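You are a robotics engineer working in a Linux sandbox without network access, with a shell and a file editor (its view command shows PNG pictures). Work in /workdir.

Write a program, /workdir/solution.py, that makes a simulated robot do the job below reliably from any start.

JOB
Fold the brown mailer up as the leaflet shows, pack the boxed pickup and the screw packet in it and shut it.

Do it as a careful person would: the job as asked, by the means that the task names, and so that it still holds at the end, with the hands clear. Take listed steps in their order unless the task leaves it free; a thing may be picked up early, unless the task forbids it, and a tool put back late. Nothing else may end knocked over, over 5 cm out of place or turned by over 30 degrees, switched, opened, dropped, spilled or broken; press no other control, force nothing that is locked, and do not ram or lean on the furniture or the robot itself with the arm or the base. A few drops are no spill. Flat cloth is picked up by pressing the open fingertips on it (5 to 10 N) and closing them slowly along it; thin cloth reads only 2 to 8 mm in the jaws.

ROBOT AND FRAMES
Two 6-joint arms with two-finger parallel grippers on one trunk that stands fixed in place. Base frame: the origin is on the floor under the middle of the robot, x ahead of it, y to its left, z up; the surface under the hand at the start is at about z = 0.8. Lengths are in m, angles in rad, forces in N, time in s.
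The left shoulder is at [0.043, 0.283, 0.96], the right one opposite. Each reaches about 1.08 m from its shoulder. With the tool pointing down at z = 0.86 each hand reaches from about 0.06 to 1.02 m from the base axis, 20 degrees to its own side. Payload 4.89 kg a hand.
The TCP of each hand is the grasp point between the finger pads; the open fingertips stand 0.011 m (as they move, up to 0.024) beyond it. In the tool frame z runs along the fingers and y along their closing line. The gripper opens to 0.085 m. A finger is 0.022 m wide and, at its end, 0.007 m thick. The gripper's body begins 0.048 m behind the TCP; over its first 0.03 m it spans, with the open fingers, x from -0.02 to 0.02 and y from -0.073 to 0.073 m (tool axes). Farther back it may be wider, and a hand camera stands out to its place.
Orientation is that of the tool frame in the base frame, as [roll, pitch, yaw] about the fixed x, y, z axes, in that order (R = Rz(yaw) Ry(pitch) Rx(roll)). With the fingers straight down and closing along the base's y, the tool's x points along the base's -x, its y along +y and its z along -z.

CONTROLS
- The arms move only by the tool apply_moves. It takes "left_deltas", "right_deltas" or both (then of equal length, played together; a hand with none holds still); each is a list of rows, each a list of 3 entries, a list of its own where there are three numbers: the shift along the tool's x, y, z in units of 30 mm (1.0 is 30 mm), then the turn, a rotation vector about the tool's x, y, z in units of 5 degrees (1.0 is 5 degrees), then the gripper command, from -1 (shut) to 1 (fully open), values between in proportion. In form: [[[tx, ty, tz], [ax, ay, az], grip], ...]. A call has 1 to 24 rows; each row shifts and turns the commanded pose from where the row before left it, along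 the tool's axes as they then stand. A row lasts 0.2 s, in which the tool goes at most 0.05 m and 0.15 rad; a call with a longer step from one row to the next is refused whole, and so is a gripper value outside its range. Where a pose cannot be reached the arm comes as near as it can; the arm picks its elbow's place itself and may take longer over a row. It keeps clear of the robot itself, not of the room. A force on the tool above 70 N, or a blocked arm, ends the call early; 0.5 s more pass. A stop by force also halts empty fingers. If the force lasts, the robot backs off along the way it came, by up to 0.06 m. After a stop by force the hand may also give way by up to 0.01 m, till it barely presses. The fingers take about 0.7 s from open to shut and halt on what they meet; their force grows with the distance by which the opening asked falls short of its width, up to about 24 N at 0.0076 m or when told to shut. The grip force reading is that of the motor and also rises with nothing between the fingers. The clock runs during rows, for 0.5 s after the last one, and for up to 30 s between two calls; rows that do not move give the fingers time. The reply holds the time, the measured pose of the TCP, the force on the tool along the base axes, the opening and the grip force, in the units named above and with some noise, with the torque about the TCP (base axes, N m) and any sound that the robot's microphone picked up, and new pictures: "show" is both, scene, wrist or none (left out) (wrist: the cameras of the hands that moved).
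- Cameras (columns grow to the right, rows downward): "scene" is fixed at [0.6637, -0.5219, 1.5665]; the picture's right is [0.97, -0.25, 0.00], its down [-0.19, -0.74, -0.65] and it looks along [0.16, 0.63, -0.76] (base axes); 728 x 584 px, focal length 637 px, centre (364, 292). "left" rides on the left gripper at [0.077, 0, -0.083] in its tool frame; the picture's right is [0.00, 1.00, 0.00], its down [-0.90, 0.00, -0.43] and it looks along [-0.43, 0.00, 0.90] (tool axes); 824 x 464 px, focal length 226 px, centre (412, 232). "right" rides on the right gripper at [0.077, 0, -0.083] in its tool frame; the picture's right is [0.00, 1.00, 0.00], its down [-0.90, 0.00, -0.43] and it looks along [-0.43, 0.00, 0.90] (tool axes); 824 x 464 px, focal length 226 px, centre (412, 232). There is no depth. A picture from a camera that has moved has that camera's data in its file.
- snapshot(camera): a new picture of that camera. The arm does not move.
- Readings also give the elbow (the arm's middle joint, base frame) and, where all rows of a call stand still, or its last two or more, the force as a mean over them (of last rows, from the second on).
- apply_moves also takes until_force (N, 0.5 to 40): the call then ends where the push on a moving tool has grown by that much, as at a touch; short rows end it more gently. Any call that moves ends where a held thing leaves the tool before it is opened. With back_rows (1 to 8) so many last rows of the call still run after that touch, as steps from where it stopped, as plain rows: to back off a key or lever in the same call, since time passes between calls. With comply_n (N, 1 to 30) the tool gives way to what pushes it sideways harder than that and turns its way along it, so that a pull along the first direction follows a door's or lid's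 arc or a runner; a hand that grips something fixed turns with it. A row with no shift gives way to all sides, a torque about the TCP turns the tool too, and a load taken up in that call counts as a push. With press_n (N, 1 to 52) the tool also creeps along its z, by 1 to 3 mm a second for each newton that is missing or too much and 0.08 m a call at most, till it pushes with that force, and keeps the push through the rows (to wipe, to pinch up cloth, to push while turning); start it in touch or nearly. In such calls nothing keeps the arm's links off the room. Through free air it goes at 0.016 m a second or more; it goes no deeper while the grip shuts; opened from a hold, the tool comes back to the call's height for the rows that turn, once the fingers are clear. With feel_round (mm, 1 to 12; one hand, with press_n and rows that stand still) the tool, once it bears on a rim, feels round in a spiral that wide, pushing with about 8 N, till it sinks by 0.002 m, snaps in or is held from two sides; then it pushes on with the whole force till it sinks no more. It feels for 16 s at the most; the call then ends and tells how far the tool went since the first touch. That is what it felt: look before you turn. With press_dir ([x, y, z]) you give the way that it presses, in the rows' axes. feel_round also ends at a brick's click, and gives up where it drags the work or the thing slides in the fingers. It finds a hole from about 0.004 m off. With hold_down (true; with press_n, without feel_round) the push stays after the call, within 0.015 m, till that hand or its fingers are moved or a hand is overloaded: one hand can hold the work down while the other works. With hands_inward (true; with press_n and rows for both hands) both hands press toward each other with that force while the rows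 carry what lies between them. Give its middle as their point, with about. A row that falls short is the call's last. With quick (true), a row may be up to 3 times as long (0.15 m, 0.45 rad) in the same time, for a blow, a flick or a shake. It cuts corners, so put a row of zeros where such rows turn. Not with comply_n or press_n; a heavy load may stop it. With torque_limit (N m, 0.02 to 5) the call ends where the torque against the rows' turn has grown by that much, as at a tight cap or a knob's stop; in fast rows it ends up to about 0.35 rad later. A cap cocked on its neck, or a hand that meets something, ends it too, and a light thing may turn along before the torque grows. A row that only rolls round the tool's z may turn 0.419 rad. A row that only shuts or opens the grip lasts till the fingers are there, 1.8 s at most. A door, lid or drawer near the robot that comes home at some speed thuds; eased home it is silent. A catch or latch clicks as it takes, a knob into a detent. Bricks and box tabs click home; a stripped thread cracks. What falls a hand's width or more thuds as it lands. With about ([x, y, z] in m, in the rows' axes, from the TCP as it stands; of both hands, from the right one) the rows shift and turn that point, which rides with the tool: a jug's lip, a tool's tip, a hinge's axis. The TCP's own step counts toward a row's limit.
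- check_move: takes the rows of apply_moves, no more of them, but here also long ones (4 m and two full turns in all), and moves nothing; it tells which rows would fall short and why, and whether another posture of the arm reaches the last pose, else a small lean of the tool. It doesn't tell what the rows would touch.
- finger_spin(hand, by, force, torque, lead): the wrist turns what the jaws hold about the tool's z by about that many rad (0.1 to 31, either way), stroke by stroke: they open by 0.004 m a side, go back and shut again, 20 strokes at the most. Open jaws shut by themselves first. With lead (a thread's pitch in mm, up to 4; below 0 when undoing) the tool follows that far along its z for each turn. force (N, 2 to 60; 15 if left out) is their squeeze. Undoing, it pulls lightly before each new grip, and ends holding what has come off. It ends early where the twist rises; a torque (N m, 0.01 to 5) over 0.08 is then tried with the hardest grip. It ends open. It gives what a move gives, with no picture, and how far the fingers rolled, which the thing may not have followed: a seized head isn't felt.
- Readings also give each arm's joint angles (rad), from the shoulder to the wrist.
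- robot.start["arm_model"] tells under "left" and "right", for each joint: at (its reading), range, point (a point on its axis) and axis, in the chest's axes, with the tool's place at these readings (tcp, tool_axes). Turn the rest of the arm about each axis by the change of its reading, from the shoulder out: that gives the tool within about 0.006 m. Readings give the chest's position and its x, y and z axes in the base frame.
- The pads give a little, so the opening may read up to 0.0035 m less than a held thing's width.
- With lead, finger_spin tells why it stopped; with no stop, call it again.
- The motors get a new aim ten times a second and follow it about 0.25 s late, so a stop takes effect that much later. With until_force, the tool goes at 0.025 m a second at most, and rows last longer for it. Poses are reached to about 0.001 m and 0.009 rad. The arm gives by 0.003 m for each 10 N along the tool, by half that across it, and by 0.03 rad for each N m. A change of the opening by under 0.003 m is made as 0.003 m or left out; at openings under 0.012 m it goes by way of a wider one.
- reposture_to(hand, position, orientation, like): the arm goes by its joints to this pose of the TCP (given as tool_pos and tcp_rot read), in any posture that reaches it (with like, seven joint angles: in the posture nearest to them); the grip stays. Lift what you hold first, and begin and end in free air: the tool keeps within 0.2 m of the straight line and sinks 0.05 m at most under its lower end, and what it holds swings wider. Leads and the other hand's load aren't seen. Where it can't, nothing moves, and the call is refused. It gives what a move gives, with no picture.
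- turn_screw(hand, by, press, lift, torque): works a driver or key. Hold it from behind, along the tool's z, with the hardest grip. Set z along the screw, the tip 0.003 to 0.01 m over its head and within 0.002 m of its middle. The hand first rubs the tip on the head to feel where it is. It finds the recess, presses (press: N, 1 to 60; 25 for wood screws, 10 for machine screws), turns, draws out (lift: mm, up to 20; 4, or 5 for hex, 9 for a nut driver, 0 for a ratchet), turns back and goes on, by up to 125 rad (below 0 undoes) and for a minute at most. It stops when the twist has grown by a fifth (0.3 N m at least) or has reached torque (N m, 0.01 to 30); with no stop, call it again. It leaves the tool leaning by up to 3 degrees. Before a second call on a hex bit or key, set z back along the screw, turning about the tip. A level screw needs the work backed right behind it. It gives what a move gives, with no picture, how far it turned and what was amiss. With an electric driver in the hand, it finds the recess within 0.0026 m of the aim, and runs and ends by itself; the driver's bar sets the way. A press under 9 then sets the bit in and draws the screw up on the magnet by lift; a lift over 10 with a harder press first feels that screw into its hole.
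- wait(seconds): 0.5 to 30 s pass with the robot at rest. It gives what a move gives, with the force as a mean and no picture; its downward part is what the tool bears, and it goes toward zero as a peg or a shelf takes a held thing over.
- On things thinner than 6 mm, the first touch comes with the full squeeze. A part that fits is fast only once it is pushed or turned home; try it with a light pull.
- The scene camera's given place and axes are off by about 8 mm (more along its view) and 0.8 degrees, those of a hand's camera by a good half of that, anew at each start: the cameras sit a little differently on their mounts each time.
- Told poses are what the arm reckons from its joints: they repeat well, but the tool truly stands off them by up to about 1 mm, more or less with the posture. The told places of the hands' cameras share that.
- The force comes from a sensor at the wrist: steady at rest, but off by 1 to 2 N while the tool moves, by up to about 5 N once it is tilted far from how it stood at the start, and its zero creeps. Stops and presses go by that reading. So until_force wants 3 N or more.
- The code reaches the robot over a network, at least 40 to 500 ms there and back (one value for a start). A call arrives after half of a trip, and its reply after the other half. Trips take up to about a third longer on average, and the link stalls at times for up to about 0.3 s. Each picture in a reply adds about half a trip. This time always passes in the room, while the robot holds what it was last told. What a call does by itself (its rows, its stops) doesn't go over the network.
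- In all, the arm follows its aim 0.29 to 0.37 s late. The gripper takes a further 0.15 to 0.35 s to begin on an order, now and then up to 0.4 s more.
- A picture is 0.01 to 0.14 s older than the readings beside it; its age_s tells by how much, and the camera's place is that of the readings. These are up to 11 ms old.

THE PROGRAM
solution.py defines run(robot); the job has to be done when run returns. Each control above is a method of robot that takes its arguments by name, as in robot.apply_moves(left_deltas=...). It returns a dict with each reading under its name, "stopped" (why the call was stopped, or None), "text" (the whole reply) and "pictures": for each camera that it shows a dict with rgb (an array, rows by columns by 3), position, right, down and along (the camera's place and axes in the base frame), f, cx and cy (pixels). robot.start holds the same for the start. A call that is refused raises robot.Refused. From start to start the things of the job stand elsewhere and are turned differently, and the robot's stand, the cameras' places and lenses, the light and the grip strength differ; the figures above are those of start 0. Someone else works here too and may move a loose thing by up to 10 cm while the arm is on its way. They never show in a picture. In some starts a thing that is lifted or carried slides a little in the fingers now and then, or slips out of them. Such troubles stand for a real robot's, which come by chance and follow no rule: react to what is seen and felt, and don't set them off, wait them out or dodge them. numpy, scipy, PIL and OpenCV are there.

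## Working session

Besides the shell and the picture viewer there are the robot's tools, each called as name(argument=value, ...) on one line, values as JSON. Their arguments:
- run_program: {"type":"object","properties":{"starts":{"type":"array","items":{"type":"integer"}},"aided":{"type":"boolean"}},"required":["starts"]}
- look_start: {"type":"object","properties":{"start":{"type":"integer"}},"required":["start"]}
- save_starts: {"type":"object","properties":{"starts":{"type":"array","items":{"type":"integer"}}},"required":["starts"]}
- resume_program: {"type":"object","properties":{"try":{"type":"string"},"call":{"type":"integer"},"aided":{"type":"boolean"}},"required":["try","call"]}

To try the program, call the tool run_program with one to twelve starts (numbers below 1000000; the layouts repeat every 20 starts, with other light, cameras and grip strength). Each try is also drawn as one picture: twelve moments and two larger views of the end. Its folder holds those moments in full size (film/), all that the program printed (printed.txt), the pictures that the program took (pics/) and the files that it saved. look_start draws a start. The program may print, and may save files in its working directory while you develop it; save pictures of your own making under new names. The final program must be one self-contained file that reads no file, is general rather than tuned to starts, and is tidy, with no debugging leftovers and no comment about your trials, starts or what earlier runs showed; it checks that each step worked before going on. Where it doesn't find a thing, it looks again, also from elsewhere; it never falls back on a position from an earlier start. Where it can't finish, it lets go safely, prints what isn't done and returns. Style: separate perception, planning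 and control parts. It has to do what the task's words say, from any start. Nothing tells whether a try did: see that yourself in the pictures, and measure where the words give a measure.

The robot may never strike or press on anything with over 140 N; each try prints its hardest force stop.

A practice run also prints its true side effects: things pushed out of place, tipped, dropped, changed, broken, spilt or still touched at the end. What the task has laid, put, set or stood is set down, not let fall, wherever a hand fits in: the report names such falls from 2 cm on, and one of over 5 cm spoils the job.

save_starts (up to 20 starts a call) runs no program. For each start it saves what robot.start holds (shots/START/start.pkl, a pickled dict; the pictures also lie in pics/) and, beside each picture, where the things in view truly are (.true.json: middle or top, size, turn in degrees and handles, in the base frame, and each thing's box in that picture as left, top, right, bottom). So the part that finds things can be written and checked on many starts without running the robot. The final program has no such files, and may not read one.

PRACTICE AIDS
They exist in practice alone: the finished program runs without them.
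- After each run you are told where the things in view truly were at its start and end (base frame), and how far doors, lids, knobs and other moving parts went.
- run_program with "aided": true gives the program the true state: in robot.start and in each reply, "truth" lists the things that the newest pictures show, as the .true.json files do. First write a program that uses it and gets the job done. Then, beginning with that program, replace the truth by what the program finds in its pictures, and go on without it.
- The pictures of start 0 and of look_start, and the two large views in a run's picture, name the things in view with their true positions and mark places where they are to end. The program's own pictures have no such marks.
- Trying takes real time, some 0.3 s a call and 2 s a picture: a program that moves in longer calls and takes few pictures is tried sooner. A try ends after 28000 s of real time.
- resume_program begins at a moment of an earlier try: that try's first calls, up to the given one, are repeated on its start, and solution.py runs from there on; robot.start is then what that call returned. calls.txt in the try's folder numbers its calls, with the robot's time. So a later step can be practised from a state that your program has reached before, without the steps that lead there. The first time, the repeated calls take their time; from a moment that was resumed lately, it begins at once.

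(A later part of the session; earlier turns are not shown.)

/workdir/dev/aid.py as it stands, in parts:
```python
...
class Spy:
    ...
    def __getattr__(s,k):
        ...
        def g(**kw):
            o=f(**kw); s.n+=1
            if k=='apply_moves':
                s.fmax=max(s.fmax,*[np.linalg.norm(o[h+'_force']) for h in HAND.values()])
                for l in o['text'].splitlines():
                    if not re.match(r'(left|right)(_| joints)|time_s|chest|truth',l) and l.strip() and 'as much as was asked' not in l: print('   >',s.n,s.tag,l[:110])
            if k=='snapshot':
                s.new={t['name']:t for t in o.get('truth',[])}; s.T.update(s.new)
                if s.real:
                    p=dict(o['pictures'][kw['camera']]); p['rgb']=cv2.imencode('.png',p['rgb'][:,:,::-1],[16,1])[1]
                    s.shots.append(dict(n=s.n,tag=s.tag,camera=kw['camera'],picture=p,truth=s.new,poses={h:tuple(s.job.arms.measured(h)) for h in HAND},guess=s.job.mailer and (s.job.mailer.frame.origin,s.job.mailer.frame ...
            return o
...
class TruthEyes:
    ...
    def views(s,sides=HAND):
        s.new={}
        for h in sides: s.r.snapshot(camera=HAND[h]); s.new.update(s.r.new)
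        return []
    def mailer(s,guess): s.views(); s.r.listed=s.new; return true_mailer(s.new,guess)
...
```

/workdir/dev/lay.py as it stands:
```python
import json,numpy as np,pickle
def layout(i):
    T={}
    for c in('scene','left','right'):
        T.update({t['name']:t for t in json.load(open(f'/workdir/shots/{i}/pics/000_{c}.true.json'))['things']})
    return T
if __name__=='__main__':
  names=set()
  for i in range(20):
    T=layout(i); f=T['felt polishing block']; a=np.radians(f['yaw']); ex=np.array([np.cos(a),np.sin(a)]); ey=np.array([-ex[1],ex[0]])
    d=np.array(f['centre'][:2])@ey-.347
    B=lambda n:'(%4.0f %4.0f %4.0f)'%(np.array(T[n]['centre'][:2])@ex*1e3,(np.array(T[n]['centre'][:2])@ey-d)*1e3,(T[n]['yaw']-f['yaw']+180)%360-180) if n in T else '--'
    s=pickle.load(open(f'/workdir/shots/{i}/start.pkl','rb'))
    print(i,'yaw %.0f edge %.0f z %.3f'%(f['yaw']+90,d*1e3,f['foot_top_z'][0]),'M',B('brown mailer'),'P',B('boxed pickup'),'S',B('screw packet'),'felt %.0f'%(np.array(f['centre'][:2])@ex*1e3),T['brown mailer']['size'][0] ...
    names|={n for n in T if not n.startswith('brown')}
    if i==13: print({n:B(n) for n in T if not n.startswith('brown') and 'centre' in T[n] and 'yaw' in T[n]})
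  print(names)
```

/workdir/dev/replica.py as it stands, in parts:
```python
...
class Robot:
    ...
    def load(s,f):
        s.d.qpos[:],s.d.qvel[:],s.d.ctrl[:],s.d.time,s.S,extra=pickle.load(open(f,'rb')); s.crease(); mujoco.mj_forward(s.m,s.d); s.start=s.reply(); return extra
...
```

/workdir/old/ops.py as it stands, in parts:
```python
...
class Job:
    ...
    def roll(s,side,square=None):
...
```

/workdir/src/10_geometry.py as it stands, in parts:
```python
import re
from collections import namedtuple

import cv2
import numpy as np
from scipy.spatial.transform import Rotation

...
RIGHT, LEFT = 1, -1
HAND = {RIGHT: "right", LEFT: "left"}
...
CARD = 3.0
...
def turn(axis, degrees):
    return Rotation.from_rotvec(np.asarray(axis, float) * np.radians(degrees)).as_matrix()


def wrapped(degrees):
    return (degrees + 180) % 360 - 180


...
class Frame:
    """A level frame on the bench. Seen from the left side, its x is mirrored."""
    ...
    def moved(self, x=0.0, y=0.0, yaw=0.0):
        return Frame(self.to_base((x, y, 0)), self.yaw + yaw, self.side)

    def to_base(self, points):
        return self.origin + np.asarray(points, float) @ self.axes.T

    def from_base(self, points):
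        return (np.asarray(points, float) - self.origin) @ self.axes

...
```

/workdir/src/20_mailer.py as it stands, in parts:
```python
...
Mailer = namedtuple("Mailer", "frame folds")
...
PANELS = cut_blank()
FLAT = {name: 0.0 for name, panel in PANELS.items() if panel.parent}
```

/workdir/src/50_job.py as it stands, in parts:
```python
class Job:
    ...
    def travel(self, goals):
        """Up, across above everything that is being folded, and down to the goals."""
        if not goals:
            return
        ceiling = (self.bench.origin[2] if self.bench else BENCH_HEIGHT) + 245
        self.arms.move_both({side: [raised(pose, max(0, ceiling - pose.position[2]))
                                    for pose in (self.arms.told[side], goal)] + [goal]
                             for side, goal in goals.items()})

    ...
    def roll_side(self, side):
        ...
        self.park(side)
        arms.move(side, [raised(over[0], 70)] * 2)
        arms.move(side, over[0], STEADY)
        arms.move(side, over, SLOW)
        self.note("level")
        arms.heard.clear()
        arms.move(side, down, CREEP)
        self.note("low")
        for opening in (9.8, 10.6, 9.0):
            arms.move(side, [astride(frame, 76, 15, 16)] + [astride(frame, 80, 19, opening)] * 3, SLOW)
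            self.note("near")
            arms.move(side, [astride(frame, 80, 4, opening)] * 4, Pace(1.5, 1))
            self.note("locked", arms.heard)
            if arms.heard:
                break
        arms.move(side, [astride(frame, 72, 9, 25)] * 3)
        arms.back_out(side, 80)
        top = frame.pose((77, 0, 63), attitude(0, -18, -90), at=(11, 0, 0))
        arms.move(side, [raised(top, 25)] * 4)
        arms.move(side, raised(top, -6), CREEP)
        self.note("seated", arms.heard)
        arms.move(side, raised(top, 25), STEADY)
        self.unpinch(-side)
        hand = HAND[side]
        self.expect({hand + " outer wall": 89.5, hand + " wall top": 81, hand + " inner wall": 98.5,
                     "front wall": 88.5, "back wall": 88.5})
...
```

```bash
cd /workdir
sed -i 's/top = frame.pose((77, 0, 63), attitude(0, -18, -90), at=(11, 0, 0))/top = frame.pose((80, -20, 62), attitude(0, -6, 0))/; s/for opening in (9.8, 10.6, 9.0):/for opening in (9.8, 10.6, 9.0, 10.2, 8.0):/' src/50_job.py
cat > src/30_perception.py <<'E'
# ---------------------------------------------------------------------------
# Perception. The card is nearly the colour of the bench, so the mailer is found
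# by laying a model of its edges over the pictures of both hand cameras.
# ---------------------------------------------------------------------------

DIRECTIONS = 16


def edge_filters():
    """For each direction of a line, a filter for steps across it and one for thin stripes."""
    x, y = np.meshgrid(np.arange(-8, 9), np.arange(-8, 9))
    filters = []
    for angle in np.arange(DIRECTIONS) * np.pi / DIRECTIONS:
        along = (x * np.cos(angle) + y * np.sin(angle)) / 3.5
        across = (y * np.cos(angle) - x * np.sin(angle)) / 1.4
        bell = np.exp(-(along ** 2 + across ** 2) / 2)
        pair = [bell * (wave - np.average(wave, weights=bell))
                for wave in (np.sin(1.1 * across), np.cos(1.1 * across))]
        filters.append([(kernel / np.linalg.norm(kernel)).astype(np.float32) for kernel in pair])
    return filters


class View:
    """A picture of a hand camera. `mount` corrects its told place: a shift, then a turn."""

    FILTERS = edge_filters()

    def __init__(self, side, picture, mount):
        self.side, self.rgb = side, np.asarray(picture["rgb"], np.uint8)
        self.focal, self.centre = picture["f"], np.array([picture["cx"], picture["cy"]]) - 0.5
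        self.told = (1000 * np.array(picture["position"], float),
                     np.array([picture[key] for key in ("right", "down", "along")], float).T)
        self.remount(mount)
        value = self.rgb.max(axis=2)
        dark = cv2.erode((value < 0.42 * np.percentile(value, 70)).astype(np.uint8), np.ones((7, 7)))
        self.blind = cv2.dilate(dark, np.ones((13, 13)), borderType=cv2.BORDER_CONSTANT, borderValue=1) > 0

    def remount(self, mount):
        position, axes = self.told
        self.position, self.axes = position + axes @ mount[:3], axes @ turn(mount[3:], 1)

    @cached_property
    def edges(self):
        """How clearly, from 0 to 1, a line of each direction runs through each pixel."""
        red, green, blue = cv2.split(np.log(self.rgb.astype(np.float32) + 8))
        shades = cv2.merge([(red + green + blue) / 3, blue - (red + green) / 2])
        energy = np.sqrt([sum(cv2.filter2D(shades, -1, kernel) ** 2 for kernel in pair).sum(axis=2)
                          for pair in self.FILTERS])
        usual = np.median(energy[:, ::4, ::4][:, ~self.blind[::4, ::4]])
        around = cv2.GaussianBlur(energy.mean(axis=0), (0, 0), 4)
        return energy / (energy + 2.5 * usual + around) * ~self.blind

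    def project(self, points):
        local = (points - self.position) @ self.axes
        return self.centre + self.focal * local[..., :2] / np.maximum(local[..., 2:], 1e-3)

    def on_level(self, pixels, height):
        flat = (np.asarray(pixels, float) - self.centre) / self.focal
        rays = flat @ self.axes[:, :2].T + self.axes[:, 2]
        return self.position + rays * (height - self.position[2]) / np.minimum(rays[..., 2:], -1e-3)

    def _inside(self, pixels):
        return np.clip(pixels, 0, np.array(self.blind.shape[::-1]) - 1.51)

    def sees(self, pixels):
        index = np.rint(self._inside(pixels)).astype(int)
        return ~self.blind[index[..., 1], index[..., 0]]

    def lines(self, points, tangents):
        pixels = self.project(points)
        return pixels, self.project(points + tangents) - pixels

    def edge_at(self, pixels, runs):
        layer = np.rint(np.arctan2(runs[..., 1], runs[..., 0]) * DIRECTIONS / np.pi).astype(int) % DIRECTIONS
        (du, dv), (u, v) = np.modf(np.moveaxis(self._inside(pixels), -1, 0))
        u, v, edges = u.astype(int), v.astype(int), self.edges
        return ((edges[layer, v, u] * (1 - du) + edges[layer, v, u + 1] * du) * (1 - dv)
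                + (edges[layer, v + 1, u] * (1 - du) + edges[layer, v + 1, u + 1] * du) * dv)


class Wireframe:
    """Points along the cut edges, creases and slots of the mailer, and where folding puts them."""

    SPACING = 7.0

    def __init__(self):
        self.names = list(PANELS)
        lines = [(0, (x, -9), (x, 9)) for x in (-81.2, 81.2)]
        self.borders = np.tile([0.0, 0.0, 1.0], (len(PANELS), 8, 1))
        for index, panel in enumerate(PANELS.values()):
            outline = np.array(panel.outline, float)
            for corner, (a, b) in enumerate(zip(outline, np.roll(outline, -1, axis=0))):
                lines.append((index, a, b))
                border = np.cross([*a, 1], [*b, 1])
                self.borders[index, corner] = border * np.sign(border @ [*outline.mean(axis=0), 1])
        samples = []
        for index, a, b in lines:
            a, run = np.append(a, CARD / 2), np.append(np.subtract(b, a), 0)
            count = max(1, round(np.linalg.norm(run) / self.SPACING))
            for point in a + np.outer((np.arange(count) + 0.5) / count, run):
                samples.append((index, point, run / np.linalg.norm(run), self._neighbour(index, point)))
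        self.panel, self.points, self.tangents, self.neighbour = map(np.array, zip(*samples))

    def _neighbour(self, index, point):
        """The panel beyond the crease that the point lies on, or -1 on a cut edge."""
        for other, panel in enumerate(PANELS.values()):
            hinged = self.names[index] == panel.parent or PANELS[self.names[index]].parent == self.names[other]
            if hinged and cv2.pointPolygonTest(np.float32(panel.outline), point[:2].tolist(), True) > -0.1:
                return other
        return -1

    def folded(self, mailer):
        """For each panel, the turn and the shift that take it from the flat blank to its place."""
        placed = {"floor": (mailer.frame.axes, mailer.frame.origin)}
        for name, angle in mailer.folds.items():
            panel = PANELS[name]
            axes, shift = placed[panel.parent]
            spin = np.outer(Z, panel.flat) - np.outer(panel.flat, Z)
            bent = axes @ (np.eye(3) + np.sin(np.radians(angle)) * spin
                           + (1 - np.cos(np.radians(angle))) * spin @ spin)
            placed[name] = bent, shift + (axes - bent) @ (panel.flat * panel.hinge + Z * CARD / 2)
        return [np.array(part) for part in zip(*placed.values())]

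    def edges(self, folded, eye):
        """Points and tangents; a crease shows on that face of the card which is turned to the eye."""
        axes, shifts = folded[0][self.panel], folded[1][self.panel]
        points, normals = np.einsum("nij,nj->ni", axes, self.points) + shifts, axes[:, :, 2]
        facing = np.sign(np.sum((eye - points) * normals, axis=1)) * (self.neighbour >= 0)
        return points + normals * facing[:, None] * CARD / 2, np.einsum("nij,nj->ni", axes, self.tangents)

    def showing(self, folded, eye, points):
        """How much each point should show: not at all if hidden, little on a crease that is flat."""
        axes, shifts = folded
        ends, start = (points - shifts[:, None]) @ axes, (eye - shifts[:, None]) @ axes
        crosses = (ends[..., 2] * np.sign(start[..., 2])) < -0.5
        hits = ends + (start - ends) * ends[..., 2:] / (ends[..., 2:] - start[..., 2:] + 1e-9)
        hits[..., 2] = 1
        hidden = (crosses & (hits @ self.borders.transpose(0, 2, 1) > 0).all(axis=2)).any(axis=0)
        bend = 1 - np.sum(axes[self.panel, :, 2] * axes[self.neighbour, :, 2], axis=1)
        return np.where(self.neighbour < 0, 1.0, np.minimum(2 * bend, 0.7)) * ~hidden


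WIREFRAME = Wireframe()


def support(mailer, views):
    """How well the pictures bear out the model's edges: in sum, and as a mean."""
    folded, strengths, weights = WIREFRAME.folded(mailer), [], []
    for view in views:
        points, tangents = WIREFRAME.edges(folded, view.position)
        pixels, runs = view.lines(points, tangents)
        strengths.append(view.edge_at(pixels, runs))
        weights.append(WIREFRAME.showing(folded, view.position, points) * view.sees(pixels)
                       * np.minimum(np.linalg.norm(runs, axis=1), 1))
    total, weight = np.sum(np.multiply(strengths, weights)), np.sum(weights)
    return total - 0.38 * weight, total / max(weight, 40)


def adjusted(mailer, change):
    folds = dict(zip(mailer.folds, np.add(list(mailer.folds.values()), change[3:])))
    return Mailer(mailer.frame.moved(*change[:3]), folds)


def settle(model, spreads, views, reaches):
    """The numbers for which `model(numbers)` lies best on the nearest edges in the pictures."""
    numbers = np.zeros(len(spreads))
    for reach in reaches:
        folded, targets = WIREFRAME.folded(model(numbers)), []
        offsets = np.arange(-reach, reach + 0.1, 0.25)
        for view in views:
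            points, tangents = WIREFRAME.edges(folded, view.position)
            pixels, runs = view.lines(points, tangents)
            normals = runs[:, ::-1] * (1, -1) / (np.linalg.norm(runs, axis=1, keepdims=True) + 1e-9)
            profile = view.edge_at(pixels + offsets[:, None, None] * normals, runs)
            nearest = np.argmax(gaussian_filter1d(profile, 2, axis=0) - 0.05 * (offsets[:, None] / reach) ** 2, axis=0)
            weights = (WIREFRAME.showing(folded, view.position, points) * (abs(offsets[nearest]) < reach)
                       * np.clip(profile.max(axis=0) - 0.35, 0, 0.3))
            targets.append((pixels + offsets[nearest, None] * normals, normals, np.sqrt(weights)))

        def misfits(trial):
            folded = WIREFRAME.folded(model(trial))
            parts = [trial / spreads]
            for view, (pixels, normals, weights) in zip(views, targets):
                gap = np.sum((view.project(WIREFRAME.edges(folded, view.position)[0]) - pixels) * normals, axis=1)
                parts.append(2 * weights * gap / (1 + (3 * gap / reach) ** 2) ** 0.35)
            return np.concatenate(parts)

        numbers = least_squares(misfits, numbers, x_scale=spreads, max_nfev=6).x
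    return numbers


def search_places(mailer, views, reach, twists, count):
    """The likeliest places of the mailer within `reach` of where it was, judged by its level edges."""
    cell, folded = 2.5, WIREFRAME.folded(mailer)
    points, tangents = WIREFRAME.edges(folded, views[0].position)
    showing = np.array([WIREFRAME.showing(folded, view.position, points) > 0.5 for view in views])
    used = np.flatnonzero(showing.any(axis=0) & (abs(tangents[:, 2]) < 0.2))
    arms = points[used] - mailer.frame.origin
    steps, margin = int(reach / cell), int(np.linalg.norm(arms[:, :2], axis=1).max() / cell) + 2
    axis = np.arange(-steps - margin, steps + margin + 1) * cell
    grid = mailer.frame.origin + axis[:, None, None] * X + axis[None, :, None] * Y

    @lru_cache(maxsize=None)
    def evidence(height, heading, seen_by):
        total = np.zeros(grid.shape[:2], np.float32)
        for view in compress(views, seen_by):
            pixels, runs = view.lines(grid + height * Z, turn(Z, heading)[:, 0])
            total += (view.edge_at(pixels, runs) - 0.25) * view.sees(pixels)
        return total

    found = []
    for twist in twists:
        votes = np.zeros((2 * steps + 1,) * 2, np.float32)
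        for index, (x, y, z) in zip(used, arms @ turn(Z, twist).T):
            heading = np.degrees(np.arctan2(tangents[index, 1], tangents[index, 0])) + twist
            layer = evidence(2 * round(z / 2), round(heading / 10) * 10 % 180, tuple(showing[:, index]))
            votes += layer[margin + round(x / cell):, margin + round(y / cell):][:len(votes), :len(votes)]
        best = np.unravel_index(votes.argmax(), votes.shape)
        found.append((votes[best], twist, grid[best[0] + margin, best[1] + margin]))
    places = []
    for _, twist, origin in sorted(found, key=lambda entry: -entry[0]):
        frame = Frame(origin, wrapped(mailer.frame.yaw + twist))
        if not any(frame.near(other, 12, 6) for other in places):
            places.append(frame)
    return [mailer._replace(frame=frame) for frame in places[:count]]


def fit_mailer(mailer, views, stiff=False):
    spreads = np.array([8, 8, 4] + [0.3 if stiff else 5] * len(mailer.folds))
    return adjusted(mailer, settle(lambda change: adjusted(mailer, change), spreads, views, (4, 2.5, 1.5)))


def scan_fold(mailer, views, name, angles):
    trials = [mailer._replace(folds={**mailer.folds, name: angle}) for angle in angles]
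    return max([mailer] + trials, key=lambda trial: support(trial, views)[0]
               - min(abs(trial.folds[name] - mailer.folds[name]) / 20, 1))


def calibrate(mailer, views):
    """The errors of the cameras' mounts that make all views of the flat blank agree."""
    def model(numbers):
        for view in views:
            view.remount(numbers[:6] if view.side == LEFT else numbers[6:12])
        return mailer._replace(frame=Frame(mailer.frame.origin + numbers[12:15], mailer.frame.yaw + numbers[15]))

    numbers = settle(model, np.array([5, 5, 5, 1, 1, 1] * 2 + [15, 15, 10, 4]), views, (7, 5, 3, 2, 1.5))
    return {LEFT: numbers[:6], RIGHT: numbers[6:12]}, model(numbers)


E
python3 - <<'E'
p='/workdir/src/10_geometry.py'; t=open(p).read()
t=t.replace("from collections import namedtuple\n","from collections import namedtuple\nfrom functools import cached_property, lru_cache\nfrom itertools import compress\n").replace("from scipy.spatial","from scipy.ndimage import gaussian_filter1d\nfrom scipy.optimize import least_squares\nfrom scipy.spatial")
t=t.replace('''    def to_base(self''','''    def near(self, other, mm, degrees):
        return np.linalg.norm(self.origin - other.origin) < mm and abs(wrapped(self.yaw - other.yaw)) < degrees

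    def to_base(self''')
open(p,'w').write(t)
E
cat > dev/pt.py <<'E'
"""helpers for offline perception tests: exec(open('dev/pt.py').read())"""
import sys,glob,pickle,time,os,json; sys.path.insert(0,'/workdir/dev')
for f in sorted(glob.glob('/workdir/src/[1-3]*.py')): exec(compile(open(f).read(),f,'exec'))
from lay import layout
np.set_printoptions(precision=1,suppress=True,linewidth=200); cv2.setNumThreads(1)
SIDE={'left':LEFT,'right':RIGHT}; ZERO={h:np.zeros(6) for h in HAND}
def shots(run): return pickle.load(open(f'/workdir/runs/{run}/shots.pkl','rb'))
def view(s,mounts=ZERO):
    p=dict(s['picture']); p['rgb']=cv2.imdecode(p['rgb'],1)[:,:,::-1].copy(); h=SIDE[s['camera']]; return View(h,p,mounts[h])
def start_views(i):
    s=pickle.load(open(f'/workdir/shots/{i}/start.pkl','rb')); return [View(h,s['pictures'][n],np.zeros(6)) for h,n in HAND.items()]
def tframe(t): return Frame([t['centre'][0]*1e3,t['centre'][1]*1e3,800],t['yaw'])
def truth(ss):
    T={}
    for s in ss: T.update(s['truth'])
    return T
def fine_frame(T):
    """mailer frame refined by the pivots of floor-hinged panels"""
    f=tframe(T['brown mailer']); A=[(0,0)]; B=[T['brown mailer']['centre'][:2]]
    for n,p in PANELS.items():
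        t=T.get('brown mailer '+n)
        if t and p.parent=='floor': A.append(p.flat[:2]*p.hinge); B.append(t['pivot'][:2])
    A=np.c_[A,np.zeros(len(A))]; B=np.array(B)*1e3
    return f.moved(*least_squares(lambda q:np.r_[(f.moved(*q).to_base(A)[:,:2]-B).ravel(),q[2]],np.zeros(3)).x)
def guess(s): g=s['guess']; return Mailer(Frame(g[0],g[1]),{k:g[2][k] for k in FLAT})
def err(f,t): return np.r_[t.from_base(f.origin)[:2],wrapped(f.yaw-t.yaw)]
def short(n): return ''.join(w[0] for w in n.split())
def draw(m,v,k=3,pad=25):
    F=WIREFRAME.folded(m); P,T=WIREFRAME.edges(F,v.position); w=WIREFRAME.showing(F,v.position,P); uv=v.project(P)
    im=cv2.resize((255*(v.rgb[:,:,::-1]/255)**.8).astype('u1'),None,fx=k,fy=k,interpolation=cv2.INTER_CUBIC)
    for p in uv[w>.2]: cv2.circle(im,tuple(np.rint(((p+.5)*k-.5)*16).astype(int)),16,(0,255,0),-1,cv2.LINE_AA,4)
    a=np.maximum(uv.min(0)-pad,0).astype(int)*k; b=(uv.max(0)+pad).astype(int)*k; return im[a[1]:b[1],a[0]:b[0]]
def tile(ims,out='/workdir/view/p.jpg',cols=2):
    H=max(i.shape[0] for i in ims); W=max(i.shape[1] for i in ims); S=np.zeros((-(-len(ims)//cols)*H,cols*W,3),'u1')
    for k,i in enumerate(ims): S[k//cols*H:k//cols*H+i.shape[0],k%cols*W:k%cols*W+i.shape[1]]=i if i.ndim==3 else i[...,None]
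    cv2.imwrite(out,S,[1,90])
E
export OMP_NUM_THREADS=1; python3 - <<'E'
exec(open('/workdir/dev/pt.py').read())
for i in range(20):
    t=time.time(); V=start_views(i); T=tframe(layout(i)['brown mailer']); [v.edges for v in V]; t1=time.time()
    C=search_places(Mailer(Frame([680,0,800],0),FLAT),V,300,range(0,360,2),3); t2=time.time(); C=[fit_mailer(c,V,True) for c in C]
    print(i,err(C[0].frame,T),['%.0f %.2f'%support(c,V) for c in C],'t %.1f %.1f %.1f'%(t1-t,t2-t1,time.time()-t2))
E
```

```text
0 [ 0.7 -7.  -0.5] ['19 0.45', '12 0.43', '1 0.38'] t 1.5 1.6 0.6
1 [ 1.3  9.5 -0.3] ['7 0.40', '-10 0.34', '-3 0.37'] t 1.4 1.6 0.6
2 [-1.8 -3.9 -0.5] ['47 0.52', '28 0.48', '1 0.39'] t 1.4 1.5 0.6
3 [-1.1  1.  -0.6] ['64 0.58', '31 0.50', '-3 0.37'] t 1.4 1.5 0.6
4 [-0.9  0.3  1.4] ['16 0.43', '4 0.39', '-2 0.37'] t 1.4 1.6 0.6
5 [ 8. -5.  0.] ['29 0.51', '23 0.50', '21 0.47'] t 1.4 1.6 0.6
6 [0.3 3.8 0.4] ['65 0.59', '27 0.46', '6 0.41'] t 1.3 1.5 0.6
7 [-0.4 -0.6 -0.2] ['67 0.58', '37 0.49', '-0 0.38'] t 1.4 1.5 0.6/workdir/src/30_perception.py:178: RuntimeWarning: invalid value encountered in sqrt
  targets.append((pixels + offsets[nearest, None] * normals, normals, np.sqrt(weights)))
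Traceback (most recent call last):
  File "<stdin>", line 4, in <module>
  File "/workdir/src/30_perception.py", line 230, in fit_mailer
    return adjusted(mailer, settle(lambda change: adjusted(mailer, change), spreads, views, (4, 2.5, 1.5)))
                            ~~~~~~^^^^^^^^^^^^^^^^^^^^^^^^^^^^^^^^^^^^^^^^^^^^^^^^^^^^^^^^^^^^^^^^^^^^^^^^
  File "/workdir/src/30_perception.py", line 188, in settle
    numbers = least_squares(misfits, numbers, x_scale=spreads, max_nfev=6).x
              ~~~~~~~~~~~~~^^^^^^^^^^^^^^^^^^^^^^^^^^^^^^^^^^^^^^^^^^^^^^^
ValueError: Residuals are not finite in the initial point.
```

```bash
cd /workdir && sed -i 's/np.minimum(2 \* bend, 0.7)/np.clip(2 * bend, 0, 0.7)/' src/30_perception.py && cat >> dev/pt.py <<'E'
def calib(S,show=True):
    E=[s for s in S if s['tag']=='edge'][2:10]; V=[view(s) for s in E]; T=fine_frame(truth(E)); m=fit_mailer(search_places(guess(E[0]),V[:2],60,range(-10,11,2),1)[0],V[:2],True)
    M,c=calibrate(m,V)
    if show: print('before',err(m.frame,T),'after',err(c.frame,T),'z %.1f'%c.frame.origin[2],M[LEFT],M[RIGHT],np.array([100*support(c,[v])[1] for v in V]).round())
    return M,c.frame.origin[2]
E
export OMP_NUM_THREADS=1; python3 - <<'E'
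exec(open('/workdir/dev/pt.py').read())
for i in range(8,20):
    V=start_views(i); T=tframe(layout(i)['brown mailer'])
    C=search_places(Mailer(Frame([680,0,800],0),FLAT),V,300,range(0,360,2),2); C=[fit_mailer(c,V,True) for c in C]
    print(i,err(C[0].frame,T),['%.0f %.2f'%support(c,V) for c in C],end=' | ')
print()
for r in('040_start1','040_start3','040_start14'):
    S=shots(r); t=time.time(); M,z=calib(S); print(time.time()-t)
    if r=='040_start3':
        A=[s for s in S if s['tag'].startswith('after')]; I=[]
        for ss in zip(A[::2],A[1::2]):
            V=[view(s,M) for s in ss]; T=truth(ss); g=guess(ss[0]); g.frame.origin[2]=z; [v.edges for v in V]; t=time.time()
            m=fit_mailer(search_places(g,V,40,range(-10,11,2),1)[0],V)
            print(ss[0]['tag'][6:],err(m.frame,fine_frame(T)) if 'brown mailer' in T else '','%.0f %.2f'%support(m,V),*[f"{short(n)}{a-T['brown mailer '+n]['now']:+.0f}" for n,a in m.folds.items() if 'brown mailer '+n in T and abs(a-T['brown mailer '+n]['now'])>3],'t%.1f'%(time.time()-t))
            if ss[0]['tag'][6:] in('earsL','sideR','flaps'): I+=[draw(m,V[0]),draw(m,V[1])]
        tile(I[:1]+I[3:5],cols=3)
E
```

```text
8 [-4.6 -7.4  0.3] ['59 0.58', '20 0.46'] | 9 [-7.8  6.4 -0.8] ['45 0.57', '18 0.47'] | 10 [-0.3  1.3 -0.4] ['10 0.42', '6 0.40'] | 11 [ 0.5  2.  -1. ] ['34 0.52', '13 0.44'] | 12 [ 3.2  7.1 -0. ] ['36 0.54', '7 0.41'] | 13 [ 2.2  5.3 -0.6] ['37 0.53', '9 0.41'] | 14 [ 1.7  8.2 -1. ] ['28 0.53', '10 0.42'] | 15 [ 6.6 -2.  -0.4] ['26 0.45', '23 0.45'] | 16 [-5.2 -3.1 -0.2] ['50 0.56', '29 0.50'] | 17 [-1.2  1.8 -0.5] ['44 0.56', '22 0.47'] | 18 [ 0.8  7.7 -0.3] ['18 0.46', '-6 0.36'] | 19 [ 0.9 -0.7  0.4] ['63 0.57', '33 0.49'] | 
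before [ 1.  -6.7  0.2] after [ 0.1  0.5 -0. ] z 801.2 [ 3.8  4.  -4.1  0.4  0.2  0.3] [-3.3  1.5 10.4 -0.   0.3 -0.7] [68. 59. 69. 59. 71. 63. 67. 59.]
6.612908601760864
before [ 4.  -0.5  0.3] after [-0.3 -0.7  0.1] z 800.3 [ 2.1 -0.5  0.   0.1  0.1 -0.5] [-2.3  3.8 -0.1  0.2 -0.2  0.1] [62. 69. 63. 66. 67. 69. 64. 69.]
6.988957643508911
hook [0.1 0.5 0.1] 92 0.63 t0.6
front [-0.3  0.4  0.2] 80 0.60 t0.6
carry1 [-0.1  0.4  0.3] 82 0.60 t0.6
back1 [0.3 0.8 0.1] 101 0.62 t0.6
back2 [0.  0.1 0.1] 86 0.58 tf-3 t0.5
carry2 [ 0.2  0.3 -0. ] 86 0.58 t0.6
earsR [-0.4  0.1 -0. ] 53 0.50 l+7 tf+6 rfe-5 rlw-4 t0.7
earsL [-0.8 -0.  -0.3] 72 0.55 tf+4 rfe-6 lfe-4 t0.6
liftR [ 0.1  0.9 -0.4] 84 0.56 l+4 tf+8 rwt-3 t0.7
sideR [-0.   0.2  0.1] 74 0.57 rbe-8 lfe-3 t0.7
sideL [-0.3  0.3  0.3] 70 0.59 lfe-8 lbe-9 t0.4
bend [-0.7 -0.7  0.1] 82 0.63 riw-4 t0.4
pack1 [ 0.1 -0.3  0.2] 88 0.64 t0.5
pack2 [0.2 0.4 0.2] 86 0.64 lfe-3 lwt+4 t0.5
flaps [0.1 0.6 0.2] 104 0.63 t0.5
shut [-0.4 -2.7  1. ] 75 0.65 rfe-6 rwt+6 lwt+8 t0.3
before [-0.9  6.2 -0.2] after [-0.2 -0.   0.2] z 800.3 [ 3.7  2.9  0.9  0.1 -0.1  0.1] [-2.6 -5.5 -1.4 -0.1  0.3 -0.5] [67. 65. 69. 70. 69. 70. 68. 67.]
7.124373912811279
```

View /workdir/view/p.jpg

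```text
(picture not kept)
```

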